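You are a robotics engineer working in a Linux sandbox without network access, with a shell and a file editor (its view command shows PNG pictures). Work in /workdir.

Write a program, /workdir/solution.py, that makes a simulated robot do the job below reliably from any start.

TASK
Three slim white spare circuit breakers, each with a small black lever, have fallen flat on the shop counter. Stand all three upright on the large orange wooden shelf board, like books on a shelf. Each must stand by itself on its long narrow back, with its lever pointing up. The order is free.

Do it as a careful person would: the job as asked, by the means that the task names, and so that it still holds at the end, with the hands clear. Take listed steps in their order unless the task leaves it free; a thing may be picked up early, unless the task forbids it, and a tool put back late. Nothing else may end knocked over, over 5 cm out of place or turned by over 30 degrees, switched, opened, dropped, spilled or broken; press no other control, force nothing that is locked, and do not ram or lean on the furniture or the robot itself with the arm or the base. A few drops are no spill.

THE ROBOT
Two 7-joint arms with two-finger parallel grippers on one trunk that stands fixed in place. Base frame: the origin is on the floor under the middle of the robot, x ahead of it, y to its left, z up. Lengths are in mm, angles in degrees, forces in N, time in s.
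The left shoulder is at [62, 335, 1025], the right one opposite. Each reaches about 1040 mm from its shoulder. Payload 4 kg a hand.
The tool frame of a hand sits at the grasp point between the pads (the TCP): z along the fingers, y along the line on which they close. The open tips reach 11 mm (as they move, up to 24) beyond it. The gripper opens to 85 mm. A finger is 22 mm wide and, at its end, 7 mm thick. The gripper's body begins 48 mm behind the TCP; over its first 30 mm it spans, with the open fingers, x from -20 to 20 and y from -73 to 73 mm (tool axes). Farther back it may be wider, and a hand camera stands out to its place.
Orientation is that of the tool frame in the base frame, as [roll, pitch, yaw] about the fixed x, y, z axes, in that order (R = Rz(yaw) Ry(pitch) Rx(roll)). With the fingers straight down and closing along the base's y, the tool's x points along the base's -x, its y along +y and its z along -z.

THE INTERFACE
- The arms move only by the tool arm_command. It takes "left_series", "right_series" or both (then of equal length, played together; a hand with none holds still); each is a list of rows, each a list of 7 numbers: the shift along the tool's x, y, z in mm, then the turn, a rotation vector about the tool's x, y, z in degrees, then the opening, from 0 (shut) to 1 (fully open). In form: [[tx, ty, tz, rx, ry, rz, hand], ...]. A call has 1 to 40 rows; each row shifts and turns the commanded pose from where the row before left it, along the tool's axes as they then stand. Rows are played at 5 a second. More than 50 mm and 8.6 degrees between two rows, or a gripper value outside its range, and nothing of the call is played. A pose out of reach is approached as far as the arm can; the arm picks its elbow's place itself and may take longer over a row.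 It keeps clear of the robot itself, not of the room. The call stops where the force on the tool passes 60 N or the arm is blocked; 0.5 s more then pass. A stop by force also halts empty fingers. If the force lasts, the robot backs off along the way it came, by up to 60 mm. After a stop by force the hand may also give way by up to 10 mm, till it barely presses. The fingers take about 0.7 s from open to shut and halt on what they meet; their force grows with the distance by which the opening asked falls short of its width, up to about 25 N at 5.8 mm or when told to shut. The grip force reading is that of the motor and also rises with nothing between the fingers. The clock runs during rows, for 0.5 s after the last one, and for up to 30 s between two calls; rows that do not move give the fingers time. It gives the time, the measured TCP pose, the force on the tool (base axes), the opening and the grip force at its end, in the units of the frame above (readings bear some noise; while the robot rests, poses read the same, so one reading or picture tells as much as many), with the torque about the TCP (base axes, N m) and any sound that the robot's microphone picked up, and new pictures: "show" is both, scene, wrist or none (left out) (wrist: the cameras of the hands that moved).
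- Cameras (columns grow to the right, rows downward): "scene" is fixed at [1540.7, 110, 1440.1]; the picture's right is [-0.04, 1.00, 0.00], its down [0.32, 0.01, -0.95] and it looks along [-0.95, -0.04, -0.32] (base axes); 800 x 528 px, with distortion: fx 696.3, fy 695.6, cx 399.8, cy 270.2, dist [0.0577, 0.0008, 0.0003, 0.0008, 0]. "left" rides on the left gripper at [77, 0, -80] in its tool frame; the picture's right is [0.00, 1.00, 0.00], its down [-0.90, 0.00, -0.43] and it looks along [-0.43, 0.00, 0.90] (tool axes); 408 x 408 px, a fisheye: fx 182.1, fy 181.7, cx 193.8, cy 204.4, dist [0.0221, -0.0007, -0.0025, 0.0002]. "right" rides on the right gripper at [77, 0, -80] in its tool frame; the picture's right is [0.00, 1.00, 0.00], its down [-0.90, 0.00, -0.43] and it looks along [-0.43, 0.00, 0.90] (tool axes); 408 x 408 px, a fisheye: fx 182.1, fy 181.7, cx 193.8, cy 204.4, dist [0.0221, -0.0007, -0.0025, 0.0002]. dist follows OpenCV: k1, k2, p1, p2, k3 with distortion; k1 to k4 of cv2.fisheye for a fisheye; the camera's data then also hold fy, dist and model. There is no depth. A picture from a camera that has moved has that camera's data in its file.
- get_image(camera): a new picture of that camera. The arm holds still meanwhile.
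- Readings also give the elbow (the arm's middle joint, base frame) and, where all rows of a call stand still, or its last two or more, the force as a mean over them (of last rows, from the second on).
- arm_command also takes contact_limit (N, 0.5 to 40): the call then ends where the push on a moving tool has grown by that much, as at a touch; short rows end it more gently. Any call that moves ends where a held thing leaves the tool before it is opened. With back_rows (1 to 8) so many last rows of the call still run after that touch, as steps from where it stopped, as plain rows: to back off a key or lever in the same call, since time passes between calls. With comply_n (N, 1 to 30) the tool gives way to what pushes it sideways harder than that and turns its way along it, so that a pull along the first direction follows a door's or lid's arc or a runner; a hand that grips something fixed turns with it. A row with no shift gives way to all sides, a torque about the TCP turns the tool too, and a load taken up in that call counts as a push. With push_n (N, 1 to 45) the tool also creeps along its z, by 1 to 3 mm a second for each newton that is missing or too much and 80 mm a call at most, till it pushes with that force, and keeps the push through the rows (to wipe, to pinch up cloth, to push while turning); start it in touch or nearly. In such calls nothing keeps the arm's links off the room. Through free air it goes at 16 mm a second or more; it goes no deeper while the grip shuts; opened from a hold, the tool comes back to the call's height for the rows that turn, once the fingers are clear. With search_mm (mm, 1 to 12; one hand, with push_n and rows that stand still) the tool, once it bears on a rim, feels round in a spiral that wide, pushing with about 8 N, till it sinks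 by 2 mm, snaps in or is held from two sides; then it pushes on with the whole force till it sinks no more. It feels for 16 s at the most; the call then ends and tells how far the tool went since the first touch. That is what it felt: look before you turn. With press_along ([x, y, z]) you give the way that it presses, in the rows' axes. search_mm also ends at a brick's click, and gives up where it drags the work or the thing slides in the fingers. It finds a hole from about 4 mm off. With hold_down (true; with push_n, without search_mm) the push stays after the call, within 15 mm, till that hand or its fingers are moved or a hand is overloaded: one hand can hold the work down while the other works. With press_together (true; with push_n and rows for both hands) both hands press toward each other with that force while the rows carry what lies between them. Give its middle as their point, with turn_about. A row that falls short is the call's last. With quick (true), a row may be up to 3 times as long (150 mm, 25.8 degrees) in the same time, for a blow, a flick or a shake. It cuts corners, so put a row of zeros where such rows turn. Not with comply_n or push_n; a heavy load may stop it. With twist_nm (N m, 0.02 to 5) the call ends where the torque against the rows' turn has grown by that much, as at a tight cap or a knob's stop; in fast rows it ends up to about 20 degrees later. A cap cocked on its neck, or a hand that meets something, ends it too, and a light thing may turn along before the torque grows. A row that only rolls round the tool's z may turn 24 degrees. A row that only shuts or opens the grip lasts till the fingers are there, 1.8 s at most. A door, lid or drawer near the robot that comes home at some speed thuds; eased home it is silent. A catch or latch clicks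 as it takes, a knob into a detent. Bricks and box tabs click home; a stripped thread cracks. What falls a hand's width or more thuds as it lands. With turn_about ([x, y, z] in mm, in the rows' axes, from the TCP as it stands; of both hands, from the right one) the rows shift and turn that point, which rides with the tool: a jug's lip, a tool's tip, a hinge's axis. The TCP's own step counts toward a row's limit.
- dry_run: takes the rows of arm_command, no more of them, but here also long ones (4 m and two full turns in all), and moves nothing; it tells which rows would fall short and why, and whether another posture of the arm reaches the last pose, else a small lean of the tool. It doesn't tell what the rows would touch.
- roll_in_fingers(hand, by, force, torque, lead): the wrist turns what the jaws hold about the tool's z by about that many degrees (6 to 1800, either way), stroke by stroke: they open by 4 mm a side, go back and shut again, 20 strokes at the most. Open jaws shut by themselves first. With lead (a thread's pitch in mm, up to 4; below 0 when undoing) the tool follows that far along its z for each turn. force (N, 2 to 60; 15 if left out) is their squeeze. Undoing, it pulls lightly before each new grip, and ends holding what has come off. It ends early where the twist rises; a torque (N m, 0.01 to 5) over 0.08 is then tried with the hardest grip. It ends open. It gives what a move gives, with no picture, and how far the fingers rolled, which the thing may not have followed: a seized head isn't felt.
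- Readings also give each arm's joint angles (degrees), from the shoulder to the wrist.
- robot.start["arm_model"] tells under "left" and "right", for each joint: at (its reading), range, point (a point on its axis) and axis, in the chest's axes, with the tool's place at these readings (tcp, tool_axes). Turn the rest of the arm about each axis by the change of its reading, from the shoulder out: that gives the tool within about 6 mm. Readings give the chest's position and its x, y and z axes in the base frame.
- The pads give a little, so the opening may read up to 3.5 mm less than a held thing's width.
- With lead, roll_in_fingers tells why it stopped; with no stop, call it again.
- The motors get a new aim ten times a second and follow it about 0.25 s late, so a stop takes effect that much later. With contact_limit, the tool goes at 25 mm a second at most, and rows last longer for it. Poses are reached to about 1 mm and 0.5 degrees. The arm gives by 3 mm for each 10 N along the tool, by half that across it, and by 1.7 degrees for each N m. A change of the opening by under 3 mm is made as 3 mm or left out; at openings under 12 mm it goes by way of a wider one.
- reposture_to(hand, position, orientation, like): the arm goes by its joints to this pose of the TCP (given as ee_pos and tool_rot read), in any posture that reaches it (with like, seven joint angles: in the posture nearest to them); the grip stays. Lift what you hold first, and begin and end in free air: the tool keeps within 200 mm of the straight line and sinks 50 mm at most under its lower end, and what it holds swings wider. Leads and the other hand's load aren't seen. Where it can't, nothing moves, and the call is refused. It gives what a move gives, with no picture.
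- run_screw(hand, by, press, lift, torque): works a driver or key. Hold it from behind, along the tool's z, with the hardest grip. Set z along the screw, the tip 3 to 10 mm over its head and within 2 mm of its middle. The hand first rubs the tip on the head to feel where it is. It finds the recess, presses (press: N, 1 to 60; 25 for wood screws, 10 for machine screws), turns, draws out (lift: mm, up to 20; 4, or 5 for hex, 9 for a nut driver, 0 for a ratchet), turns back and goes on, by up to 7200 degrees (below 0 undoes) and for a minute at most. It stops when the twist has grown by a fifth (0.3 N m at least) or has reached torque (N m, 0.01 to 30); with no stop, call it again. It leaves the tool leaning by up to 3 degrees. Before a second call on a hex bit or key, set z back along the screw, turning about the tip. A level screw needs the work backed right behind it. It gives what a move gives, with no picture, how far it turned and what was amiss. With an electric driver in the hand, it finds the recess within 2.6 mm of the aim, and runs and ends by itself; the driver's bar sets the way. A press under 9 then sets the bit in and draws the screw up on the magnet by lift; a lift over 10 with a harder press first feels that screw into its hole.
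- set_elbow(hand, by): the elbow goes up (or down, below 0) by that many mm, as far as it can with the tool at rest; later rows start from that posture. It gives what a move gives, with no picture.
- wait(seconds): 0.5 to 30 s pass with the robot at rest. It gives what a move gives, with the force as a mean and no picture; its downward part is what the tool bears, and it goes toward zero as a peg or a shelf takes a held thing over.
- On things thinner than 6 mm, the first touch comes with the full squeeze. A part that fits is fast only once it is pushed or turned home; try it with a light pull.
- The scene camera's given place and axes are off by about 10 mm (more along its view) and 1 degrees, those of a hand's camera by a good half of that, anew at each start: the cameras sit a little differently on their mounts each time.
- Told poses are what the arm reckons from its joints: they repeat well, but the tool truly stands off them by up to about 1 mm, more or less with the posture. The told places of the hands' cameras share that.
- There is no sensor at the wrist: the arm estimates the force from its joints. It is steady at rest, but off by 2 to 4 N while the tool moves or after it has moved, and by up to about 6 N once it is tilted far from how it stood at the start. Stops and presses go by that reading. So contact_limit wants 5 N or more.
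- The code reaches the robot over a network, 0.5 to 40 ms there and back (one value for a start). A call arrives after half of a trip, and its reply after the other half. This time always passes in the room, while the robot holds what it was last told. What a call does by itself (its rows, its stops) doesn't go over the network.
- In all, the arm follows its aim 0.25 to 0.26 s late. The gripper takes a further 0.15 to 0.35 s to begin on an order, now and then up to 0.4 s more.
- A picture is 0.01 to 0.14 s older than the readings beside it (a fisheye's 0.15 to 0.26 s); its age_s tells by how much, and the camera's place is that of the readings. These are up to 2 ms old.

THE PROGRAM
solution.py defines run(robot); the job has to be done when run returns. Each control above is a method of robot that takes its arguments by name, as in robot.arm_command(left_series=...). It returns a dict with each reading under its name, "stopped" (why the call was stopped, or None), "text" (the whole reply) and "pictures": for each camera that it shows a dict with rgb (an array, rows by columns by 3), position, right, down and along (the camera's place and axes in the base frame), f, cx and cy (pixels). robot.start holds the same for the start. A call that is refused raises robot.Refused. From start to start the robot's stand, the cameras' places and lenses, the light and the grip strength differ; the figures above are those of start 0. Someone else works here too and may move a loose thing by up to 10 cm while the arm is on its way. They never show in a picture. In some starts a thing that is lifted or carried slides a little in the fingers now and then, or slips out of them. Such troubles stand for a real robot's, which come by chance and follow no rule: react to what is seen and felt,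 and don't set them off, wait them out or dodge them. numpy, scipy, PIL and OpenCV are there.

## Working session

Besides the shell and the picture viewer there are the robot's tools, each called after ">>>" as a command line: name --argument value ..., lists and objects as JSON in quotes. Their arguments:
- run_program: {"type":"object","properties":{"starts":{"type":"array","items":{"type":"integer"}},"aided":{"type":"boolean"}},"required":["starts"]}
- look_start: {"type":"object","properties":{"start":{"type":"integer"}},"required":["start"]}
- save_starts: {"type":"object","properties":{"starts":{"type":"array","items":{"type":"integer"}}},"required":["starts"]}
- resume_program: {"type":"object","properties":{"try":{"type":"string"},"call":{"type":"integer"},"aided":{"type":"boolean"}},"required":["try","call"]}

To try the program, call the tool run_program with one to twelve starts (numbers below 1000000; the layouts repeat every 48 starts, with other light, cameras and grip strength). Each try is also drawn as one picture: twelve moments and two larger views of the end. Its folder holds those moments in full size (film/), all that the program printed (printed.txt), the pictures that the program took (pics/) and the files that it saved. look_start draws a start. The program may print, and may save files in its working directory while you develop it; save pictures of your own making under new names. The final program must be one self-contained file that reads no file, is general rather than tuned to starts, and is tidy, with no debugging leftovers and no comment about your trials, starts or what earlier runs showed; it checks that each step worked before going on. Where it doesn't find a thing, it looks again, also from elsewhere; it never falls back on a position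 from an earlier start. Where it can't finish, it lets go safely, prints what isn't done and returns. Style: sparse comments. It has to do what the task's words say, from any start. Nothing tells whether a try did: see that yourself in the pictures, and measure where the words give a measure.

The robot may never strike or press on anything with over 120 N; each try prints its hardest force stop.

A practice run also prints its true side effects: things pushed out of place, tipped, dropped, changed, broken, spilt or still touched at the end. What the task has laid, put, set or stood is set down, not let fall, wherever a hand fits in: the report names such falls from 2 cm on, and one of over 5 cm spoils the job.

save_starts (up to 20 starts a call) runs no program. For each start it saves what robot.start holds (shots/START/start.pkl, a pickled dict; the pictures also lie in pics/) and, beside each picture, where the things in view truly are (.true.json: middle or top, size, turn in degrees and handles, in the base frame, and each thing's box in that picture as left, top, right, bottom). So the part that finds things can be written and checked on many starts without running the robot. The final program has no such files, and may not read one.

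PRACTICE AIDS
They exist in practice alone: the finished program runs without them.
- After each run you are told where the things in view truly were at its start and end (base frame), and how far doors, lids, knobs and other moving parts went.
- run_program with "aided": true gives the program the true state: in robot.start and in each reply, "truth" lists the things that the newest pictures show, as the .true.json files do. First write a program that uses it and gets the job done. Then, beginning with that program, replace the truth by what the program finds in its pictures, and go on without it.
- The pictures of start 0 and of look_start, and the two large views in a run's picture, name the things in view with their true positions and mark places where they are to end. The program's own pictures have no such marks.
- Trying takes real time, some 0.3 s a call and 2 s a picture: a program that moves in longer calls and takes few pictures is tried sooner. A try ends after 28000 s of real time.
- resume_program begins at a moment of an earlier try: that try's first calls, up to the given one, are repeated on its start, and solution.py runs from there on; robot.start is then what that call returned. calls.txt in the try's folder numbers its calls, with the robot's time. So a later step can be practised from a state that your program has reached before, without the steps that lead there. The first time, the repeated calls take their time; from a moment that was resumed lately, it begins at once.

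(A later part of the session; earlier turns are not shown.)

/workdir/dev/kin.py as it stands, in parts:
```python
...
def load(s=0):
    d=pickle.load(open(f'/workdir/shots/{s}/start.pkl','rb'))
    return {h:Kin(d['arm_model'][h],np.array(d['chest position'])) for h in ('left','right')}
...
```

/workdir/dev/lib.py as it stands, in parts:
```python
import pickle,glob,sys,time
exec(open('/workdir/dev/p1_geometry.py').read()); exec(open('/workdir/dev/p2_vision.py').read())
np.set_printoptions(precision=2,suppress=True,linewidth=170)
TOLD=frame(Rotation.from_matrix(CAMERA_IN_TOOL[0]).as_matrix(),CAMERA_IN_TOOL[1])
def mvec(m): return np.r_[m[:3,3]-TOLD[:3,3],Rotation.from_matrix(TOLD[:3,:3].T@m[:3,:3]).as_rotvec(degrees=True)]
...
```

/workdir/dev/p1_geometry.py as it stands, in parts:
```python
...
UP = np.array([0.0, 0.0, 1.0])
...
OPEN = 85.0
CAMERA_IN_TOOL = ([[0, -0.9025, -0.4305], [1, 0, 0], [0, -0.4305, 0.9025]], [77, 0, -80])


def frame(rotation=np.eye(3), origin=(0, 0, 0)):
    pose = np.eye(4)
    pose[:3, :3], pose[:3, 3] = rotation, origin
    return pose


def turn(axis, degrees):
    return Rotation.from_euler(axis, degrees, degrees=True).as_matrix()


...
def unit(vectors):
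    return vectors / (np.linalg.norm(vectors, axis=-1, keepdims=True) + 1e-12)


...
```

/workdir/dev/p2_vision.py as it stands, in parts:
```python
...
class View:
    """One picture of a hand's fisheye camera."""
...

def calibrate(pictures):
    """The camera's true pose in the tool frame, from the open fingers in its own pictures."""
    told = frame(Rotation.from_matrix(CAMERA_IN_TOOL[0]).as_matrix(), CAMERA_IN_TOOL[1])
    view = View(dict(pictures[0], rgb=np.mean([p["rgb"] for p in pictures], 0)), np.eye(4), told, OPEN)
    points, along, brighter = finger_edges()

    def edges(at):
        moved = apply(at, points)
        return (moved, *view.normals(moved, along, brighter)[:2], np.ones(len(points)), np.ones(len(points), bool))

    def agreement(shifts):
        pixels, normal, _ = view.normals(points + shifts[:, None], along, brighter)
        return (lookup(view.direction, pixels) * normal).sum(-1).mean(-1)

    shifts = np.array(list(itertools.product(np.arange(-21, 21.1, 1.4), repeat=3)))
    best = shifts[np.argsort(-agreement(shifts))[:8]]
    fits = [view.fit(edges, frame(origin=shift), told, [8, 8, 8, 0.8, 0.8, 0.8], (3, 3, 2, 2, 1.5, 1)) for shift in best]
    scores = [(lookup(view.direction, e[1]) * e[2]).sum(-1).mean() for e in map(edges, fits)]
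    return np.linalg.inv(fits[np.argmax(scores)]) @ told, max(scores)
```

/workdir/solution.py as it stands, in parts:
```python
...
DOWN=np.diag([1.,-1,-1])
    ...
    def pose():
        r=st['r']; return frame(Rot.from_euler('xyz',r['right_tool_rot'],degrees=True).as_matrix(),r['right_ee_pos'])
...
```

View /workdir/view/a.png

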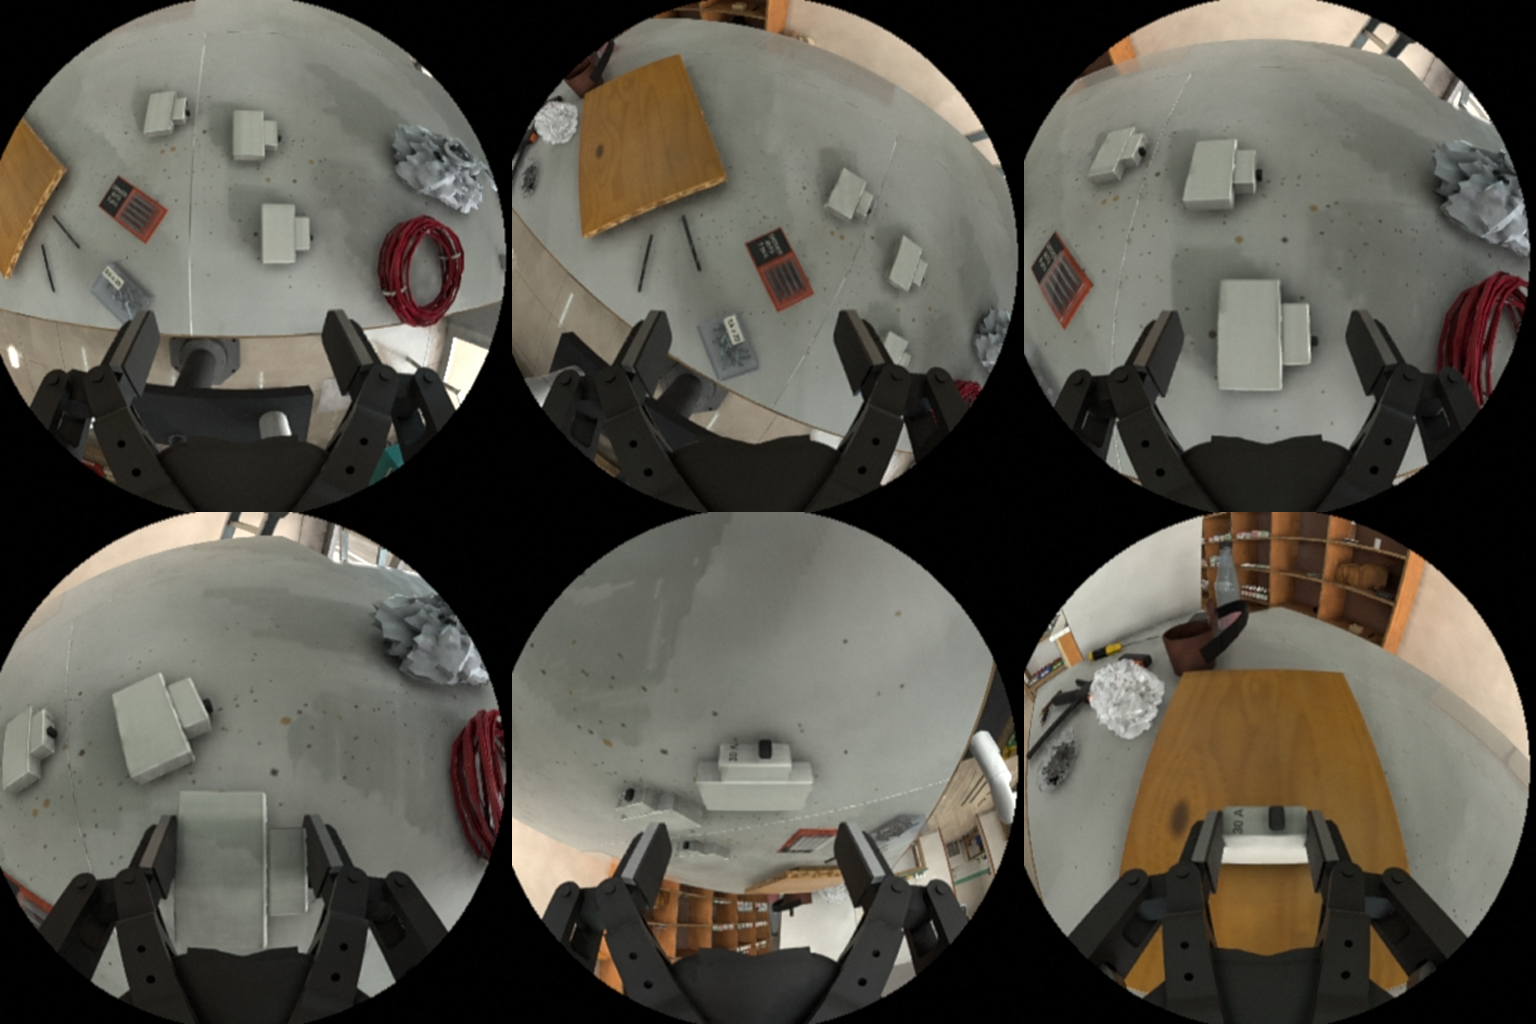

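```bash
cd /workdir; grep -h -i -m3 -E "touch|left the|out of reach" runs/007_start2/printed.txt | cut -c1-420; grep -rh -o "the force on the tool changed[^\"]*" runs/*/calls.txt runs/002_start1/printed.txt 2>/dev/null | head -3; head -12 runs/007_start2/calls.txt | cut -c1-250; for s in 2 6 8; do echo == $s; grep -E "lift|carry|lost|set|after" runs/007_start$s/printed.txt | cut -c1-50,95-230 | grep -B2 -A1 -E "left the" | head -30; done
```

```text
24.5 set [ 640.6 -306.8 1083.8] err [ 0.8 -0.1  4. ] 0.2 q [ 64  25  69 100  -4  30 -29] w 65.3 23.4 F [0.2, -1.2, 2.2] stopped in row 8 (right hand): touch's line, as far along as the tool got
37.0 lift [ 616.9 -334.8 1117.2] err [0.4 0.2 0.2] 0.1 q [ 12  34  57  65 -58  99 -81] w 33.3 0.0 F [1.2, -0.1, -1.8] stopped in row 4 (right hand): the held thing left the tool; the commanded pose is now the measured one
59.8 set [ 640.3 -306.8 1083.7] err [ 0.5 -0.1  3.9] 0.2 q [ 68  29  76 100 -16  30 -18] w 64.7 23.7 F [0.4, -1.4, -0.1] stopped in row 8 (right hand): touch's line, as far along as the tool got
1 1.7 s arm_command
2 8.1 s arm_command
3 8.1 s get_image
4 10.1 s arm_command
5 10.1 s get_image
6 11.8 s arm_command
7 11.8 s get_image
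8 13.7 s arm_command
9 13.7 s get_image
10 14.6 s arm_command
11 14.6 s get_image
12 15.3 s arm_command
== 2
24.5 set [ 640.6 -306.8 1083.8] err [ 0.8 -0.1  4.3 23.4 F [0.2, -1.2, 2.2] stopped in row 8 (right hand): touch's line, as far along as the tool got
     afterH [630.0, -306.0, 1069.0] -115.0 90 [106
37.0 lift [ 616.9 -334.8 1117.2] err [0.4 0.2 0.2]0.0 F [1.2, -0.1, -1.8] stopped in row 4 (right hand): the held thing left the tool; the commanded pose is now the measured one
     liftN [629.0, -301.0, 1069.0] -113.0 90 [1060
--
59.8 set [ 640.3 -306.8 1083.7] err [ 0.5 -0.1  3.7 23.7 F [0.4, -1.4, -0.1] stopped in row 8 (right hand): touch's line, as far along as the tool got
     afterH [630.0, -306.0, 1069.0] -115.0 90 [106
72.0 lift [ 616.4 -335.9 1117.1] err [-0.1 -0.9  0.5 0.0 F [0.1, 0.0, -1.4] stopped in row 4 (right hand): the held thing left the tool; the commanded pose is now the measured one
     liftN [626.0, -306.0, 1069.0] -118.0 90 [1060
72.6 carry [ 622.1 -328.5 1118.5] err [ -69.3 -516-78] w 0.0 19.1 F [0.5, -1.7, 0.1] stopped in row 1 (right hand): the held thing left the tool; the commanded pose is now the measured o
     lost [626.0, -306.0, 1069.0] -118.0 90 [1060.
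--
87.3 set [ 641.  -307.7 1083.7] err [ 1.2 -1.   3.3 23.6 F [0.6, -0.9, 1.2] stopped in row 8 (right hand): touch's line, as far along as the tool got
     afterH [631.0, -307.0, 1069.0] -115.0 90 [106
99.3 lift [ 616.9 -335.7 1117. ] err [-0.6  0.3  0.3 0.1 F [1.0, 0.5, -0.8] stopped in row 4 (right hand): the held thing left the tool; the commanded pose is now the measured one
     liftN [626.0, -309.0, 1069.0] -116.0 90 [1060
== 6
37.4 lift [ 616.7 -335.7 1116.3] err [ 0.2  0.3 -0.1 25.5 F [-2.6, -0.5, -2.2] 
     liftN [631.0, -306.0, 1098.0] 122.0 90 [1088.
39.1 carry [ 665.5 -261.4 1135.1] err [ -25.9 -449-59] w 18.0 2.1 F [-2.9, -3.8, 0.3] stopped in row 7 (right hand): the held thing left the tool; the commanded pose is now the measured 
     lost [664.0, -267.0, 1069.0] -99.0 90 [1060.0
--
97.6 set [ 640.6 -306.4 1083.3] err [0.8 0.3 3.5] 5.8 F [-0.3, 0.9, 1.6] stopped in row 8 (right hand): touch's line, as far along as the tool got
     afterH [630.0, -305.0, 1069.0] -115.0 90 [106
110.0 lift [ 616.7 -334.3 1117.8] err [ 0.2 -0.3  3.3 0.0 F [-2.0, -1.5, -1.1] stopped in row 4 (right hand): the held thing left the tool; the commanded pose is now the measured one
     liftN [630.0, -305.0, 1069.0] -115.0 90 [1060
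--
170.0 lift [ 809.2 -152.6 1102.6] err [-0.  -0.1 -4.8 25.4 F [-1.8, 2.0, -0.6] 
     liftH [800.0, -156.0, 1088.0] 172.0 90 [1079.
171.7 carry [ 752.1 -204.4 1102.6] err [112.3 102.] w 0.0 16.2 F [-1.5, 0.2, 2.0] stopped in row 5 (right hand): the held thing left the tool; the commanded pose is now the measured one
     lost [776.0, -187.0, 1069.0] -42.0 90 [1060.0
182.6 lift [ 785.3 -185.1 1103.4] err [-0.2 -0.8  4.8 26.2 F [-1.8, 1.9, -3.8] 
     liftH [777.0, -188.0, 1090.0] -94.0 90 [1080.
185.5 carry [ 639.7 -306.4 1102.7] err [-0.1  0.3 54.3 0.1 F [-1.0, 0.8, -2.0] stopped in row 10 (right hand): the held thing left the tool; the commanded pose is now the measured one
     lost [647.0, -296.0, 1069.0] -115.0 90 [1060.
--
211.3 lift [ 616.1 -333.8 1116.3] err [-0.4  0.7 -4.1 25.2 F [-2.9, -1.6, -2.6] 
     liftN [630.0, -305.0, 1098.0] 75.0 90 [1089.0
214.1 carry [ 709.8 -195.5 1151.6] err [  69.8 -32 -40] w 33.6 0.0 F [-5.2, -1.8, -0.9] stopped in row 12 (right hand): the held thing left the tool; the commanded pose is now the measur
     lost [749.0, -205.0, 1069.0] -83.0 90 [1060.0
== 8
35.6 lift [ 666.3 -282.9 1117. ] err [-0.2  0.1  0.1 32.6 F [-0.1, 0.0, 0.9] 
     liftN [679.0, -254.0, 1098.0] 103.0 90 [1089.
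38.6 carry [ 766.  -136.5 1153.4] err [  24.6 -374-52] w 17.6 1.5 F [-0.3, -0.7, 0.5] stopped in row 13 (right hand): the held thing left the tool; the commanded pose is now the measured
     lost [799.0, -143.0, 1079.0] 42.0 102 [1055.0
51.0 lift [ 808.8 -242.6 1102.6] err [-0.4 -0.1 -0.1 32.8 F [-0.5, -1.0, -3.1] 
     liftH [800.0, -245.0, 1088.0] 144.0 90 [1079.
53.1 carry [ 689.4 -257.6 1103.4] err [-0.4 -0.9  2.9 1.5 F [-1.8, -0.8, -1.4] stopped in row 7 (right hand): the held thing left the tool; the commanded pose is now the measured one
     lost [704.0, -254.0, 1069.0] -110.0 90 [1060.
```

```bash
cd /workdir; cat > dev/p4_arm.py <<'E'
def pointing(heading, tilt):
    """Tool orientation that leans from straight down towards the heading, with the camera on top."""
    return turn("z", heading) @ turn("y", -tilt) @ DOWN


def heading_of(vectors):
    return np.degrees(np.arctan2(vectors[..., 1], vectors[..., 0]))


def wrapped(degrees):
    return (degrees + 180) % 360 - 180


def turn_between(a, b):
    return np.degrees(Rotation.from_matrix(a[:3, :3].T @ b[:3, :3]).magnitude())


class Arm:
    def __init__(self, robot, side):
        self.robot, self.side = robot, side
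        start, model = robot.start, robot.start["arm_model"][side]
        joints = np.array([model["point"][i] for i in (1, 3, 5)] + [model["tcp"]], float)
        self.shoulder = joints[0] @ np.array(start["chest axes"]) + start["chest position"]
        self.upper, self.fore, self.hand = np.linalg.norm(np.diff(joints, axis=0), axis=1)
        self.outward = np.sign(self.shoulder[1])
        self.opening = OPEN
        self.read(start)
        picture = start["pictures"][side]
        camera = frame(np.column_stack([picture[key] for key in ("right", "down", "along")]), picture["position"])
        self.mount = np.linalg.inv(self.pose) @ frame(Rotation.from_matrix(camera[:3, :3]).as_matrix(), camera[:3, 3])

    def read(self, reply):
        rotation = turn("xyz", reply[f"{self.side}_tool_rot"])
        self.pose = self.aim = frame(rotation, reply[f"{self.side}_ee_pos"])
        self.width, self.joints = reply[f"{self.side}_grip_width"], np.array(reply[f"{self.side}_joint angles"])

    def look(self):
        picture = self.robot.get_image(camera=self.side)["pictures"][self.side]
        return View(picture, self.pose, self.mount, self.width)

    def split(self, tools):
        """Orientation as a lean from straight down (x, y) and a twist, counted the way that the wrist can roll."""
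        x, z = tools[..., :3, 0], tools[..., :3, 2]
        lean = unit(np.cross(z, UP))[..., :2] * np.degrees(np.arccos(np.clip(-z[..., 2:], -1, 1)))
        ahead = heading_of(tools[..., :3, 3] - self.hand * z - self.shoulder)
        twist = heading_of(x + z * x[..., 2:] / (1 - z[..., 2:] + 1e-9))
        return np.concatenate([lean, (ahead + wrapped(twist - ahead))[..., None]], -1)

    def blend(self, a, b, shares):
        shares = np.asarray(shares, float)[:, None]
        parts = self.split(a) * (1 - shares) + self.split(b) * shares
        lean = Rotation.from_rotvec(parts * [1, 1, 0], degrees=True).as_matrix()
        return frames(lean @ turn("z", parts[:, 2:]) @ DOWN, a[:3, 3] * (1 - shares) + b[:3, 3] * shares)

    def between(self, a, b, mm, degrees):
        steps = max(np.linalg.norm(b[:3, 3] - a[:3, 3]) / mm, np.linalg.norm(self.split(b) - self.split(a)) / degrees)
        return self.blend(a, b, np.linspace(0, 1, int(steps) + 2)[1:])

    def strain(self, tools):
        """How awkward the poses are with the elbow up; infinite if out of reach."""
        z = tools[..., :3, 2]
        wrist = tools[..., :3, 3] - self.hand * z - self.shoulder
        span, way = np.linalg.norm(wrist, axis=-1), unit(wrist)
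        along = (self.upper ** 2 - self.fore ** 2 + span ** 2) / (2 * span)
        rise = np.sqrt(np.maximum(self.upper ** 2 - along ** 2, 0))
        elbow = along[..., None] * way + rise[..., None] * unit(UP - way * way[..., 2:])
        bend = np.degrees(np.arccos(np.clip((unit(wrist - elbow) * z).sum(-1), -1, 1)))
        twist = np.abs(self.split(tools)[..., 2] - heading_of(wrist))
        spare = self.upper + self.fore - span
        across = -self.outward * (wrist[..., 1] + self.shoulder[1])
        excess = [(70 - spare) / 60, (bend - 90) / 20, (twist - 90) / 60, (420 - span) / 100, across / 120,
                  (z[..., 2] + 0.48) / 0.2]
        cost = sum(np.maximum(part, 0) ** 2 for part in excess)
        return np.where((spare > 14) & (bend < 112) & (twist < 160) & (span > 300) & (across < 220), cost, np.inf)

    def rows(self, poses, opening):
        steps = np.linalg.inv([self.aim, *poses[:-1]]) @ np.array(poses)
        turns = Rotation.from_matrix(steps[:, :3, :3]).as_rotvec(degrees=True)
        return np.column_stack([steps[:, :3, 3], turns, np.full(len(steps), opening / OPEN)]).tolist()

    def can_follow(self, poses):
        picks = np.unique(np.linspace(0, len(poses) - 1, 40).round().astype(int))
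        reply = self.robot.dry_run(**{f"{self.side}_series": self.rows([poses[i] for i in picks], self.opening)})
        return not any("would fall short" in key for key in reply)

    def move(self, goals, mm=30, degrees=7, **options):
        """Goes through the goals and comes to rest; returns why it was stopped, if it was."""
        poses = [self.aim]
        for goal in np.reshape(goals, (-1, 4, 4)):
            poses += list(self.between(poses[-1], goal, mm, degrees))
        rows = self.rows(poses[1:] + poses[-1:] * 2, self.opening)
        for first in range(0, len(rows), 40):
            reply = self.robot.arm_command(**{f"{self.side}_series": rows[first:first + 40]}, **options)
            self.read(reply)
            if reply["stopped"]:
                return reply["stopped"]
        if options:
            # The hand may be pressing on something, so its aim can lie beyond where it is.
            self.aim = poses[-1]
        return None

    def is_at(self, goal):
        return np.linalg.norm(self.pose[:3, 3] - goal[:3, 3]) < 4 and turn_between(self.pose, goal) < 3

    def set_fingers(self, opening):
        self.opening = opening
        return self.move(self.pose)
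E
python3 - <<'E'
import re
p='/workdir/dev/p1_geometry.py'; s=open(p).read()
s=s.replace('''CAMERA_IN_TOOL = ([[0, -0.9025, -0.4305], [1, 0, 0], [0, -0.4305, 0.9025]], [77, 0, -80])
''','''DOWN = np.diag([1.0, -1.0, -1.0])
''')
s=s.replace('''def turn(axis''','''def frames(rotations, origins):
    poses = np.zeros(np.broadcast_shapes(np.shape(rotations)[:-2], np.shape(origins)[:-1]) + (4, 4))
    poses[..., :3, :3], poses[..., :3, 3], poses[..., 3, 3] = rotations, origins, 1
    return poses


def turn(axis''')
open(p,'w').write(s)
p='/workdir/dev/p2_vision.py'; s=open(p).read()
s=s.replace('def calibrate(pictures):','def calibrate(pictures, told):').replace('''    told = frame(Rotation.from_matrix(CAMERA_IN_TOOL[0]).as_matrix(), CAMERA_IN_TOOL[1])
''','')
open(p,'w').write(s)
p='/workdir/dev/lib.py'; s=open(p).read()
s=s.replace("TOLD=frame(","CAMERA_IN_TOOL = ([[0, -0.9025, -0.4305], [1, 0, 0], [0, -0.4305, 0.9025]], [77, 0, -80])\nTOLD=frame(")
open(p,'w').write(s)
E
cat > dev/gather.py <<'E'


def run(robot):
    import pickle
    log=[]
    R,L=Arm(robot,'right'),Arm(robot,'left')
    def look(a,name):
        r=robot.get_image(camera=a.side); log.append(dict(name=name,side=a.side,pic=r['pictures'][a.side],truth=r['truth'],tool=a.pose,width=a.width,told=a.mount,q=a.joints))
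    for a in (R,L): look(a,'start')
    print(L.move([frame(pointing(-100,15),[420,260,1260]),frame(pointing(-5,30),[560,320,1290])]),L.joints); look(L,'home')
    print(R.move([frame(pointing(100,15),[440,-200,1260]),frame(pointing(30,30),[590,-40,1280])]),R.joints); look(R,'mid')
    print(R.move(frame(pointing(5,28),[570,-220,1280])),R.joints); look(R,'home')
    pickle.dump(log,open('log.pkl','wb'))
E
cp solution.py dev/prototype.py; cat dev/p1_geometry.py dev/p2_vision.py dev/p4_arm.py dev/gather.py > solution.py
python3 - <<'E'
import pickle,types
exec(open('/workdir/solution.py').read())
np.set_printoptions(precision=3,suppress=True)
for s in (0,5):
  r=types.SimpleNamespace(start=pickle.load(open(f'/workdir/shots/{s}/start.pkl','rb')))
  for side in('left','right'):
    a=Arm(r,side); print(a.shoulder,a.upper,a.fore,a.hand,a.split(a.pose),a.mount[:3].ravel())
T=frame(pointing(30,50),[600,-100,1100]); print(a.split(T),np.abs(a.blend(T,T,[.5])[0]-T).max(),a.strain(T), a.strain(np.array([T,a.pose])))
T[:3,:3]=T[:3,:3]@turn('z',70); print(a.split(T),np.abs(a.blend(T,T,[.5])[0]-T).max())
E
```

```text
[  62.267  334.788 1024.8  ] 420.7538710457695 314.4794746879357 309.5006623579342 [   0.1    0.1 -180.1] [  0.     -0.902  -0.431  77.54    1.      0.     -0.      0.704   0.
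  -0.431   0.902 -79.664]
[  62.433 -334.913 1024.8  ] 420.8012595038185 314.39893447656596 309.50014539576546 [ -0.   0. 180.] [ -0.     -0.902  -0.431  78.2     1.     -0.     -0.     -1.2     0.
  -0.431   0.902 -80.9  ]
[  62.567  334.988 1024.9  ] 420.74229642383233 314.4414889927854 309.50059773771034 [   0.1    0.1 -179.8] [ -0.     -0.902  -0.432  77.438   1.     -0.     -0.      0.91    0.
  -0.432   0.902 -80.264]
[  62.533 -334.613 1024.9  ] 420.71836185267694 314.49249593591264 309.50143779956824 [  0.1  -0.1 179.9] [  0.     -0.902  -0.432  77.956   1.     -0.      0.001  -1.295  -0.001
  -0.432   0.902 -81.139]
[ 25.    -43.301  30.   ] 8.72635297355373e-13 0.0 [0.    2.058]
[ 25.    -43.301 -40.   ] 5.0556669961565603e-11
```

>>> run_program --starts '[0,1,2,3,4,5,6,7,8,9,10,11]' --aided true

```text
start 0: the program ran to its end; ended at 14 s after 8 calls; force stops 0; side effects: none; picture: runs/008_start0/film.png
truly, at the start (base frame, mm): spare breaker middle [850.0, -106.0, 1069.0], turned -90.0 degrees; veneered shelf board middle [798.0, 305.0, 1084.0], turned -130.0 degrees; spare breaker middle [800.0, -246.0, 1069.0], turned -90.0 degrees; spare breaker middle [650.0, -286.0, 1069.0], turned -90.0 degrees; drill bit middle [598.0, 123.0, 1063.0], turned -160.0 degrees; screw case middle [564.0, -47.0, 1074.0], turned -130.0 degrees; drill bit middle [661.0, 75.0, 1063.0], turned -130.0 degrees; bit pack middle [693.0, -56.0, 1065.0], turned -125.0 degrees
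truly, at the end (base frame, mm): spare breaker middle [850.0, -106.0, 1069.0], turned -90.0 degrees; veneered shelf board middle [798.0, 305.0, 1084.0], turned -130.0 degrees; spare breaker middle [800.0, -246.0, 1069.0], turned -90.0 degrees; spare breaker middle [650.0, -286.0, 1069.0], turned -90.0 degrees; screw case middle [564.0, -47.0, 1074.0], turned -130.0 degrees; bit pack middle [693.0, -56.0, 1065.0], turned -125.0 degrees; drill bit middle [598.0, 123.0, 1063.0], turned -160.0 degrees; screw bag middle [589.0, 532.0, 1080.0], turned -125.0 degrees; plywood offcut middle [796.0, 317.0, 1068.0], turned -132.0 degrees; wall plug bag middle [733.0, 535.0, 1107.0], turned -130.0 degrees; drill bit middle [661.0, 75.0, 1063.0], turned -130.0 degrees; wire coil middle [595.0, -525.0, 1085.0], turned -70.0 degrees; first bar clamp release middle [676.0, 652.0, 1072.0], slid to -0.0 (shut 0.0, open 5.0); first bar clamp jaw middle [663.0, 691.0, 1072.0], slid to 0.0 (shut -44.0, open 130.0)
truly, parts that move: first bar clamp release slides from 0 (shut) to 5 (open) mm: -0 at the start, -0 to -0 on the way, -0 at the end; first bar clamp jaw slides from -44 (shut) to 130 (open) mm: 0 at the start, 0 to 0 on the way, 0 at the end
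None [12.8  7.1 16.9 61.5 -6.3 81.9  7.8]
None [ 39.   23.7  24.1  41.1 -14.9  87.1   7.7]
None [36.2 11.8 30.5 57.9 -4.6 83.4 -3.2]

start 1: the program ran to its end; ended at 14 s after 8 calls; force stops 0; side effects: none; picture: runs/008_start1/film.png
truly, at the start (base frame, mm): spare breaker middle [800.0, -56.0, 1069.0], turned -90.0 degrees; veneered shelf board middle [748.0, 355.0, 1084.0], turned -130.0 degrees; spare breaker middle [750.0, -196.0, 1069.0], turned -90.0 degrees; spare breaker middle [600.0, -236.0, 1069.0], turned -90.0 degrees; drill bit middle [548.0, 173.0, 1063.0], turned -160.0 degrees; screw case middle [514.0, 3.0, 1074.0], turned -130.0 degrees; drill bit middle [611.0, 125.0, 1063.0], turned -130.0 degrees; bit pack middle [643.0, -6.0, 1065.0], turned -125.0 degrees; wire coil middle [545.0, -475.0, 1085.0], turned -70.0 degrees
truly, at the end (base frame, mm): spare breaker middle [800.0, -56.0, 1069.0], turned -90.0 degrees; veneered shelf board middle [748.0, 355.0, 1084.0], turned -130.0 degrees; spare breaker middle [750.0, -196.0, 1069.0], turned -90.0 degrees; spare breaker middle [600.0, -236.0, 1069.0], turned -90.0 degrees; drill bit middle [548.0, 173.0, 1063.0], turned -160.0 degrees; plywood offcut middle [746.0, 367.0, 1068.0], turned -132.0 degrees; drill bit middle [611.0, 125.0, 1063.0], turned -130.0 degrees; bit pack middle [643.0, -6.0, 1065.0], turned -125.0 degrees; screw case middle [514.0, 3.0, 1074.0], turned -130.0 degrees; wire coil middle [545.0, -475.0, 1085.0], turned -70.0 degrees; screw bag middle [539.0, 582.0, 1080.0], turned -125.0 degrees; wall plug bag middle [683.0, 585.0, 1107.0], turned -130.0 degrees; knotted carrier bag middle [720.0, -540.0, 1122.0], turned -110.0 degrees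; first bar clamp release middle [626.0, 702.0, 1072.0], slid to -0.0 (shut 0.0, open 5.0)
truly, parts that move: first bar clamp release slides from 0 (shut) to 5 (open) mm: -0 at the start, -0 to -0 on the way, -0 at the end
None [17.2  7.2 22.4 61.6 -7.4 82.2  8.4]
None [ 38.7  23.4  23.3  41.6 -14.3  86.5   7.4]
None [35.3 12.1 29.6 57.2 -4.6 84.2 -3.2]

start 2: the program ran to its end; ended at 14 s after 8 calls; force stops 0; side effects: none; picture: runs/008_start2/film.png
truly, at the start (base frame, mm): spare breaker middle [800.0, -156.0, 1069.0], turned -90.0 degrees; veneered shelf board middle [748.0, 255.0, 1084.0], turned -130.0 degrees; spare breaker middle [750.0, -296.0, 1069.0], turned -90.0 degrees; spare breaker middle [600.0, -336.0, 1069.0], turned -90.0 degrees; drill bit middle [548.0, 73.0, 1063.0], turned -160.0 degrees; screw case middle [514.0, -97.0, 1074.0], turned -130.0 degrees; drill bit middle [611.0, 25.0, 1063.0], turned -130.0 degrees; bit pack middle [642.0, -106.0, 1065.0], turned -125.0 degrees
truly, at the end (base frame, mm): spare breaker middle [800.0, -156.0, 1069.0], turned -90.0 degrees; veneered shelf board middle [748.0, 255.0, 1084.0], turned -130.0 degrees; spare breaker middle [750.0, -296.0, 1069.0], turned -90.0 degrees; spare breaker middle [600.0, -336.0, 1069.0], turned -90.0 degrees; screw case middle [514.0, -97.0, 1074.0], turned -130.0 degrees; bit pack middle [642.0, -106.0, 1065.0], turned -125.0 degrees; screw bag middle [539.0, 482.0, 1080.0], turned -125.0 degrees; wall plug bag middle [683.0, 485.0, 1107.0], turned -130.0 degrees; drill bit middle [611.0, 25.0, 1063.0], turned -130.0 degrees; drill bit middle [548.0, 73.0, 1063.0], turned -160.0 degrees; first bar clamp release middle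 [626.0, 602.0, 1072.0], slid to -0.0 (shut 0.0, open 5.0); first bar clamp jaw middle [613.0, 641.0, 1072.0], slid to 0.0 (shut -44.0, open 130.0); wire coil middle [545.0, -575.0, 1085.0], turned -70.0 degrees; bar clamp middle [614.0, 601.0, 1072.0], turned -152.0 degrees; carpenter pencil middle [500.0, 685.0, 1063.0], turned -102.0 degrees; first bar clamp trigger middle [610.0, 695.0, 1072.0], turned to -0.0 degrees (shut 0.0, open 20.0)
truly, parts that move: first bar clamp release slides from 0 (shut) to 5 (open) mm: -0 at the start, -0 to -0 on the way, -0 at the end; first bar clamp jaw slides from -44 (shut) to 130 (open) mm: 0 at the start, 0 to 0 on the way, 0 at the end; first bar clamp trigger turns from 0 (shut) to 20 (open) degrees: -0 at the start, -0 to -0 on the way, -0 at the end
None [13.7  7.1 18.  61.5 -6.5 82.   7.8]
None [ 46.8  25.1  42.2  41.7 -25.3  88.5  11.9]
None [ 49.6  14.   52.2  58.1 -13.   84.7   2.1]

start 3: the program ran to its end; ended at 14 s after 8 calls; force stops 0; side effects: none; picture: runs/008_start3/film.png
truly, at the start (base frame, mm): spare breaker middle [800.0, -106.0, 1069.0], turned -90.0 degrees; veneered shelf board middle [748.0, 305.0, 1084.0], turned -130.0 degrees; spare breaker middle [750.0, -246.0, 1069.0], turned -90.0 degrees; spare breaker middle [600.0, -286.0, 1069.0], turned -90.0 degrees; drill bit middle [548.0, 123.0, 1063.0], turned -160.0 degrees; screw case middle [514.0, -47.0, 1074.0], turned -130.0 degrees; drill bit middle [611.0, 75.0, 1063.0], turned -130.0 degrees; bit pack middle [643.0, -56.0, 1065.0], turned -125.0 degrees; wire coil middle [545.0, -525.0, 1085.0], turned -70.0 degrees
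truly, at the end (base frame, mm): spare breaker middle [800.0, -106.0, 1069.0], turned -90.0 degrees; veneered shelf board middle [748.0, 305.0, 1084.0], turned -130.0 degrees; spare breaker middle [750.0, -246.0, 1069.0], turned -90.0 degrees; spare breaker middle [600.0, -286.0, 1069.0], turned -90.0 degrees; bit pack middle [643.0, -56.0, 1065.0], turned -125.0 degrees; screw case middle [514.0, -47.0, 1074.0], turned -130.0 degrees; drill bit middle [548.0, 123.0, 1063.0], turned -160.0 degrees; screw bag middle [539.0, 532.0, 1080.0], turned -125.0 degrees; wall plug bag middle [683.0, 535.0, 1107.0], turned -130.0 degrees; drill bit middle [611.0, 75.0, 1063.0], turned -130.0 degrees; wire coil middle [545.0, -525.0, 1085.0], turned -70.0 degrees; first bar clamp release middle [626.0, 653.0, 1072.0], slid to -0.0 (shut 0.0, open 5.0); first bar clamp jaw middle [613.0, 691.0, 1072.0], slid to 0.0 (shut -44.0, open 130.0); knotted carrier bag middle [720.0, -590.0, 1122.0], turned -110.0 degrees
truly, parts that move: first bar clamp release slides from 0 (shut) to 5 (open) mm: -0 at the start, -0 to -0 on the way, -0 at the end; first bar clamp jaw slides from -44 (shut) to 130 (open) mm: 0 at the start, 0 to 0 on the way, 0 at the end
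None [15.6  7.2 20.8 61.6 -7.6 82.   8.5]
None [ 39.1  23.6  24.   41.4 -14.7  86.8   7.6]
None [35.9 11.9 30.3 57.7 -4.6 83.8 -3.2]

start 4: the program ran to its end; ended at 14 s after 8 calls; force stops 0; side effects: none; picture: runs/008_start4/film.png
truly, at the start (base frame, mm): spare breaker middle [850.0, -106.0, 1069.0], turned -90.0 degrees; veneered shelf board middle [798.0, 305.0, 1084.0], turned -130.0 degrees; spare breaker middle [800.0, -246.0, 1069.0], turned -90.0 degrees; spare breaker middle [650.0, -286.0, 1069.0], turned -90.0 degrees; drill bit middle [598.0, 123.0, 1063.0], turned -160.0 degrees; screw case middle [564.0, -47.0, 1074.0], turned -130.0 degrees; drill bit middle [661.0, 75.0, 1063.0], turned -130.0 degrees; bit pack middle [693.0, -56.0, 1065.0], turned -125.0 degrees
truly, at the end (base frame, mm): spare breaker middle [850.0, -106.0, 1069.0], turned -90.0 degrees; veneered shelf board middle [798.0, 305.0, 1084.0], turned -130.0 degrees; spare breaker middle [800.0, -246.0, 1069.0], turned -90.0 degrees; spare breaker middle [650.0, -286.0, 1069.0], turned -90.0 degrees; screw case middle [564.0, -47.0, 1074.0], turned -130.0 degrees; bit pack middle [693.0, -56.0, 1065.0], turned -125.0 degrees; drill bit middle [598.0, 123.0, 1063.0], turned -160.0 degrees; screw bag middle [589.0, 532.0, 1080.0], turned -125.0 degrees; wall plug bag middle [733.0, 535.0, 1107.0], turned -130.0 degrees; drill bit middle [661.0, 75.0, 1063.0], turned -130.0 degrees; wire coil middle [595.0, -525.0, 1085.0], turned -70.0 degrees; first bar clamp release middle [676.0, 652.0, 1072.0], slid to -0.0 (shut 0.0, open 5.0); first bar clamp jaw middle [663.0, 691.0, 1072.0], slid to 0.0 (shut -44.0, open 130.0)
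truly, parts that move: first bar clamp release slides from 0 (shut) to 5 (open) mm: -0 at the start, -0 to -0 on the way, -0 at the end; first bar clamp jaw slides from -44 (shut) to 130 (open) mm: 0 at the start, 0 to 0 on the way, 0 at the end
None [12.3  7.  16.5 61.6 -6.4 81.8  7.7]
None [ 41.8  23.8  29.6  41.8 -17.6  86.9   8.8]
None [41.  12.8 39.3 57.3 -8.8 84.8 -0.7]

start 5: the program ran to its end; ended at 14 s after 8 calls; force stops 0; side effects: none; picture: runs/008_start5/film.png
truly, at the start (base frame, mm): spare breaker middle [800.0, -56.0, 1069.0], turned -90.0 degrees; veneered shelf board middle [748.0, 355.0, 1084.0], turned -130.0 degrees; spare breaker middle [750.0, -196.0, 1069.0], turned -90.0 degrees; spare breaker middle [600.0, -236.0, 1069.0], turned -90.0 degrees; drill bit middle [548.0, 173.0, 1063.0], turned -160.0 degrees; screw case middle [514.0, 3.0, 1074.0], turned -130.0 degrees; drill bit middle [611.0, 125.0, 1063.0], turned -130.0 degrees; bit pack middle [643.0, -6.0, 1065.0], turned -125.0 degrees; wire coil middle [545.0, -475.0, 1085.0], turned -70.0 degrees
truly, at the end (base frame, mm): spare breaker middle [800.0, -56.0, 1069.0], turned -90.0 degrees; veneered shelf board middle [748.0, 355.0, 1084.0], turned -130.0 degrees; spare breaker middle [750.0, -196.0, 1069.0], turned -90.0 degrees; spare breaker middle [600.0, -236.0, 1069.0], turned -90.0 degrees; drill bit middle [548.0, 173.0, 1063.0], turned -160.0 degrees; plywood offcut middle [746.0, 367.0, 1068.0], turned -132.0 degrees; drill bit middle [611.0, 125.0, 1063.0], turned -130.0 degrees; bit pack middle [643.0, -6.0, 1065.0], turned -125.0 degrees; screw case middle [514.0, 3.0, 1074.0], turned -130.0 degrees; wire coil middle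 [545.0, -475.0, 1085.0], turned -70.0 degrees; screw bag middle [539.0, 582.0, 1080.0], turned -125.0 degrees; wall plug bag middle [683.0, 585.0, 1107.0], turned -130.0 degrees; knotted carrier bag middle [720.0, -540.0, 1122.0], turned -110.0 degrees; first bar clamp release middle [626.0, 702.0, 1072.0], slid to -0.0 (shut 0.0, open 5.0)
truly, parts that move: first bar clamp release slides from 0 (shut) to 5 (open) mm: -0 at the start, -0 to -0 on the way, -0 at the end
None [14.3  7.  18.6 61.5 -6.3 82.   7.7]
None [ 39.3  23.4  24.1  41.8 -14.5  86.4   7.5]
None [35.5 12.1 30.3 57.3 -5.2 84.2 -2.9]

start 6: the program ran to its end; ended at 14 s after 8 calls; force stops 0; side effects: none; picture: runs/008_start6/film.png
truly, at the start (base frame, mm): spare breaker middle [800.0, -156.0, 1069.0], turned -90.0 degrees; veneered shelf board middle [748.0, 255.0, 1084.0], turned -130.0 degrees; spare breaker middle [750.0, -296.0, 1069.0], turned -90.0 degrees; spare breaker middle [600.0, -336.0, 1069.0], turned -90.0 degrees; drill bit middle [548.0, 73.0, 1063.0], turned -160.0 degrees; screw case middle [514.0, -97.0, 1074.0], turned -130.0 degrees; drill bit middle [611.0, 25.0, 1063.0], turned -130.0 degrees; bit pack middle [642.0, -106.0, 1065.0], turned -125.0 degrees
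truly, at the end (base frame, mm): spare breaker middle [800.0, -156.0, 1069.0], turned -90.0 degrees; veneered shelf board middle [748.0, 255.0, 1084.0], turned -130.0 degrees; spare breaker middle [750.0, -296.0, 1069.0], turned -90.0 degrees; spare breaker middle [600.0, -336.0, 1069.0], turned -90.0 degrees; screw case middle [514.0, -97.0, 1074.0], turned -130.0 degrees; bit pack middle [642.0, -106.0, 1065.0], turned -125.0 degrees; screw bag middle [539.0, 482.0, 1080.0], turned -125.0 degrees; wall plug bag middle [683.0, 485.0, 1107.0], turned -130.0 degrees; drill bit middle [611.0, 25.0, 1063.0], turned -130.0 degrees; drill bit middle [548.0, 73.0, 1063.0], turned -160.0 degrees; first bar clamp release middle [626.0, 602.0, 1072.0], slid to -0.0 (shut 0.0, open 5.0); first bar clamp jaw middle [613.0, 641.0, 1072.0], slid to 0.0 (shut -44.0, open 130.0); wire coil middle [545.0, -575.0, 1085.0], turned -70.0 degrees; bar clamp middle [614.0, 601.0, 1072.0], turned -152.0 degrees; carpenter pencil middle [500.0, 685.0, 1063.0], turned -102.0 degrees; first bar clamp trigger middle [610.0, 695.0, 1072.0], turned to -0.0 degrees (shut 0.0, open 20.0)
truly, parts that move: first bar clamp release slides from 0 (shut) to 5 (open) mm: -0 at the start, -0 to -0 on the way, -0 at the end; first bar clamp jaw slides from -44 (shut) to 130 (open) mm: 0 at the start, 0 to 0 on the way, 0 at the end; first bar clamp trigger turns from 0 (shut) to 20 (open) degrees: -0 at the start, -0 to -0 on the way, -0 at the end
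None [16.6  7.1 21.8 61.7 -7.4 82.   8.6]
None [ 50.9  26.5  53.3  42.6 -32.7  89.6  15.1]
None [ 55.8  16.   64.   58.1 -18.2  85.9   5.3]

start 7: the program ran to its end; ended at 14 s after 8 calls; force stops 0; side effects: none; picture: runs/008_start7/film.png
truly, at the start (base frame, mm): spare breaker middle [800.0, -106.0, 1069.0], turned -90.0 degrees; veneered shelf board middle [748.0, 305.0, 1084.0], turned -130.0 degrees; spare breaker middle [750.0, -246.0, 1069.0], turned -90.0 degrees; spare breaker middle [600.0, -286.0, 1069.0], turned -90.0 degrees; screw case middle [514.0, -47.0, 1074.0], turned -130.0 degrees; drill bit middle [548.0, 123.0, 1063.0], turned -160.0 degrees; drill bit middle [611.0, 75.0, 1063.0], turned -130.0 degrees; bit pack middle [643.0, -56.0, 1065.0], turned -125.0 degrees; wire coil middle [545.0, -525.0, 1085.0], turned -70.0 degrees
truly, at the end (base frame, mm): spare breaker middle [800.0, -106.0, 1069.0], turned -90.0 degrees; veneered shelf board middle [748.0, 305.0, 1084.0], turned -130.0 degrees; spare breaker middle [750.0, -246.0, 1069.0], turned -90.0 degrees; spare breaker middle [600.0, -286.0, 1069.0], turned -90.0 degrees; bit pack middle [643.0, -56.0, 1065.0], turned -125.0 degrees; screw case middle [514.0, -47.0, 1074.0], turned -130.0 degrees; plywood offcut middle [746.0, 317.0, 1068.0], turned -132.0 degrees; drill bit middle [548.0, 123.0, 1063.0], turned -160.0 degrees; screw bag middle [539.0, 532.0, 1080.0], turned -125.0 degrees; wall plug bag middle [683.0, 535.0, 1107.0], turned -130.0 degrees; drill bit middle [611.0, 75.0, 1063.0], turned -130.0 degrees; wire coil middle [545.0, -525.0, 1085.0], turned -70.0 degrees; first bar clamp release middle [626.0, 652.0, 1072.0],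 slid to -0.0 (shut 0.0, open 5.0); first bar clamp jaw middle [613.0, 691.0, 1072.0], slid to 0.0 (shut -44.0, open 130.0); knotted carrier bag middle [720.0, -590.0, 1122.0], turned -110.0 degrees
truly, parts that move: first bar clamp release slides from 0 (shut) to 5 (open) mm: -0 at the start, -0 to -0 on the way, -0 at the end; first bar clamp jaw slides from -44 (shut) to 130 (open) mm: 0 at the start, 0 to 0 on the way, 0 at the end
None [15.8  7.2 20.5 61.4 -6.8 82.2  8.1]
None [ 51.   26.4  52.7  42.5 -32.   89.5  14.7]
None [ 54.6  16.2  63.   57.6 -18.5  86.3   5.6]

start 8: the program ran to its end; ended at 14 s after 8 calls; force stops 0; side effects: none; picture: runs/008_start8/film.png
truly, at the start (base frame, mm): spare breaker middle [850.0, -106.0, 1069.0], turned -90.0 degrees; veneered shelf board middle [798.0, 305.0, 1084.0], turned -130.0 degrees; spare breaker middle [800.0, -246.0, 1069.0], turned -90.0 degrees; spare breaker middle [650.0, -286.0, 1069.0], turned -90.0 degrees; screw case middle [564.0, -47.0, 1074.0], turned -130.0 degrees; drill bit middle [598.0, 123.0, 1063.0], turned -160.0 degrees; drill bit middle [661.0, 75.0, 1063.0], turned -130.0 degrees; bit pack middle [693.0, -56.0, 1065.0], turned -125.0 degrees
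truly, at the end (base frame, mm): spare breaker middle [850.0, -106.0, 1069.0], turned -90.0 degrees; veneered shelf board middle [798.0, 305.0, 1084.0], turned -130.0 degrees; spare breaker middle [800.0, -246.0, 1069.0], turned -90.0 degrees; spare breaker middle [650.0, -286.0, 1069.0], turned -90.0 degrees; screw case middle [564.0, -47.0, 1074.0], turned -130.0 degrees; bit pack middle [693.0, -56.0, 1065.0], turned -125.0 degrees; drill bit middle [598.0, 123.0, 1063.0], turned -160.0 degrees; screw bag middle [589.0, 532.0, 1080.0], turned -125.0 degrees; plywood offcut middle [796.0, 317.0, 1068.0], turned -132.0 degrees; wall plug bag middle [733.0, 535.0, 1107.0], turned -130.0 degrees; drill bit middle [661.0, 75.0, 1063.0], turned -130.0 degrees; wire coil middle [595.0, -525.0, 1085.0], turned -70.0 degrees; first bar clamp release middle [676.0, 652.0, 1072.0], slid to -0.0 (shut 0.0, open 5.0); first bar clamp jaw middle [663.0, 691.0, 1072.0], slid to 0.0 (shut -44.0, open 130.0)
truly, parts that move: first bar clamp release slides from 0 (shut) to 5 (open) mm: -0 at the start, -0 to -0 on the way, -0 at the end; first bar clamp jaw slides from -44 (shut) to 130 (open) mm: 0 at the start, 0 to 0 on the way, 0 at the end
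None [17.1  7.  22.4 61.9 -7.6 81.8  8.5]
None [ 39.   23.1  23.2  42.3 -13.9  85.9   7.3]
None [34.8 12.5 29.4 56.5 -5.  84.9 -3. ]

start 9: the program ran to its end; ended at 14 s after 8 calls; force stops 0; side effects: none; picture: runs/008_start9/film.png
truly, at the start (base frame, mm): spare breaker middle [800.0, -56.0, 1069.0], turned -90.0 degrees; veneered shelf board middle [748.0, 355.0, 1084.0], turned -130.0 degrees; spare breaker middle [750.0, -196.0, 1069.0], turned -90.0 degrees; spare breaker middle [600.0, -236.0, 1069.0], turned -90.0 degrees; drill bit middle [548.0, 173.0, 1063.0], turned -160.0 degrees; screw case middle [514.0, 3.0, 1074.0], turned -130.0 degrees; drill bit middle [611.0, 125.0, 1063.0], turned -130.0 degrees; bit pack middle [643.0, -6.0, 1065.0], turned -125.0 degrees; wire coil middle [545.0, -475.0, 1085.0], turned -70.0 degrees
truly, at the end (base frame, mm): spare breaker middle [800.0, -56.0, 1069.0], turned -90.0 degrees; veneered shelf board middle [748.0, 355.0, 1084.0], turned -130.0 degrees; spare breaker middle [750.0, -196.0, 1069.0], turned -90.0 degrees; spare breaker middle [600.0, -236.0, 1069.0], turned -90.0 degrees; drill bit middle [548.0, 173.0, 1063.0], turned -160.0 degrees; drill bit middle [611.0, 125.0, 1063.0], turned -130.0 degrees; bit pack middle [643.0, -6.0, 1065.0], turned -125.0 degrees; screw case middle [514.0, 3.0, 1074.0], turned -130.0 degrees; wire coil middle [545.0, -475.0, 1085.0], turned -70.0 degrees; screw bag middle [539.0, 582.0, 1080.0], turned -125.0 degrees; wall plug bag middle [683.0, 585.0, 1107.0], turned -130.0 degrees; knotted carrier bag middle [720.0, -540.0, 1122.0], turned -110.0 degrees; first bar clamp release middle [626.0, 702.0, 1072.0], slid to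 -0.0 (shut 0.0, open 5.0)
truly, parts that move: first bar clamp release slides from 0 (shut) to 5 (open) mm: -0 at the start, -0 to -0 on the way, -0 at the end
None [18.4  7.2 24.1 61.6 -7.9 82.2  8.9]
None [31.2 22.9  6.7 41.6 -4.9 85.5  3.4]
None [24.2 11.7 13.5 56.7  0.7 84.1 -6.6]

start 10: the program ran to its end; ended at 14 s after 8 calls; force stops 0; side effects: none; picture: runs/008_start10/film.png
truly, at the start (base frame, mm): spare breaker middle [800.0, -156.0, 1069.0], turned -90.0 degrees; veneered shelf board middle [748.0, 255.0, 1084.0], turned -130.0 degrees; spare breaker middle [750.0, -296.0, 1069.0], turned -90.0 degrees; spare breaker middle [600.0, -336.0, 1069.0], turned -90.0 degrees; drill bit middle [548.0, 73.0, 1063.0], turned -160.0 degrees; screw case middle [514.0, -97.0, 1074.0], turned -130.0 degrees; drill bit middle [611.0, 25.0, 1063.0], turned -130.0 degrees; bit pack middle [642.0, -106.0, 1065.0], turned -125.0 degrees
truly, at the end (base frame, mm): spare breaker middle [800.0, -156.0, 1069.0], turned -90.0 degrees; veneered shelf board middle [748.0, 255.0, 1084.0], turned -130.0 degrees; spare breaker middle [750.0, -296.0, 1069.0], turned -90.0 degrees; spare breaker middle [600.0, -336.0, 1069.0], turned -90.0 degrees; screw case middle [514.0, -97.0, 1074.0], turned -130.0 degrees; bit pack middle [642.0, -106.0, 1065.0], turned -125.0 degrees; screw bag middle [539.0, 482.0, 1080.0], turned -125.0 degrees; wall plug bag middle [683.0, 485.0, 1107.0], turned -130.0 degrees; plywood offcut middle [746.0, 267.0, 1068.0], turned -132.0 degrees; drill bit middle [611.0, 25.0, 1063.0], turned -130.0 degrees; drill bit middle [548.0, 73.0, 1063.0], turned -160.0 degrees; first bar clamp release middle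 [626.0, 603.0, 1072.0], slid to -0.0 (shut 0.0, open 5.0); first bar clamp jaw middle [613.0, 641.0, 1072.0], slid to 0.0 (shut -44.0, open 130.0); wire coil middle [545.0, -575.0, 1085.0], turned -70.0 degrees; bar clamp middle [614.0, 601.0, 1072.0], turned -152.0 degrees; carpenter pencil middle [500.0, 685.0, 1063.0], turned -102.0 degrees
truly, parts that move: first bar clamp release slides from 0 (shut) to 5 (open) mm: -0 at the start, -0 to -0 on the way, -0 at the end; first bar clamp jaw slides from -44 (shut) to 130 (open) mm: 0 at the start, 0 to 0 on the way, 0 at the end; first bar clamp trigger turns from 0 (shut) to 20 (open) degrees: -0 at the start, -0 to -0 on the way, -0 at the end
None [10.7  7.  14.4 61.5 -5.8 81.9  7.2]
None [ 51.3  26.4  53.4  42.8 -32.4  89.5  14.9]
None [ 54.4  16.3  63.4  57.5 -19.3  86.4   6.1]

start 11: the program ran to its end; ended at 14 s after 8 calls; force stops 0; side effects: none; picture: runs/008_start11/film.png
truly, at the start (base frame, mm): spare breaker middle [800.0, -106.0, 1069.0], turned -90.0 degrees; veneered shelf board middle [748.0, 305.0, 1084.0], turned -130.0 degrees; spare breaker middle [750.0, -246.0, 1069.0], turned -90.0 degrees; spare breaker middle [600.0, -286.0, 1069.0], turned -90.0 degrees; screw case middle [514.0, -47.0, 1074.0], turned -130.0 degrees; drill bit middle [548.0, 123.0, 1063.0], turned -160.0 degrees; drill bit middle [611.0, 75.0, 1063.0], turned -130.0 degrees; bit pack middle [643.0, -56.0, 1065.0], turned -125.0 degrees
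truly, at the end (base frame, mm): spare breaker middle [800.0, -106.0, 1069.0], turned -90.0 degrees; veneered shelf board middle [748.0, 305.0, 1084.0], turned -130.0 degrees; spare breaker middle [750.0, -246.0, 1069.0], turned -90.0 degrees; spare breaker middle [600.0, -286.0, 1069.0], turned -90.0 degrees; bit pack middle [643.0, -56.0, 1065.0], turned -125.0 degrees; screw case middle [514.0, -47.0, 1074.0], turned -130.0 degrees; drill bit middle [548.0, 123.0, 1063.0], turned -160.0 degrees; screw bag middle [539.0, 532.0, 1080.0], turned -125.0 degrees; wall plug bag middle [683.0, 535.0, 1107.0], turned -130.0 degrees; drill bit middle [611.0, 75.0, 1063.0], turned -130.0 degrees; wire coil middle [545.0, -525.0, 1085.0], turned -70.0 degrees; first bar clamp release middle [626.0, 652.0, 1072.0], slid to -0.0 (shut 0.0, open 5.0); first bar clamp jaw middle [613.0, 691.0, 1072.0], slid to 0.0 (shut -44.0, open 130.0); knotted carrier bag middle [720.0, -590.0, 1122.0], turned -110.0 degrees
truly, parts that move: first bar clamp release slides from 0 (shut) to 5 (open) mm: -0 at the start, -0 to -0 on the way, -0 at the end; first bar clamp jaw slides from -44 (shut) to 130 (open) mm: 0 at the start, 0 to 0 on the way, 0 at the end
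None [17.   7.1 22.1 61.5 -7.2 82.2  8.3]
None [ 38.6  23.6  22.9  41.2 -14.   86.9   7.1]
None [34.9 11.7 29.1 58.  -4.6 83.4 -3.1]
```

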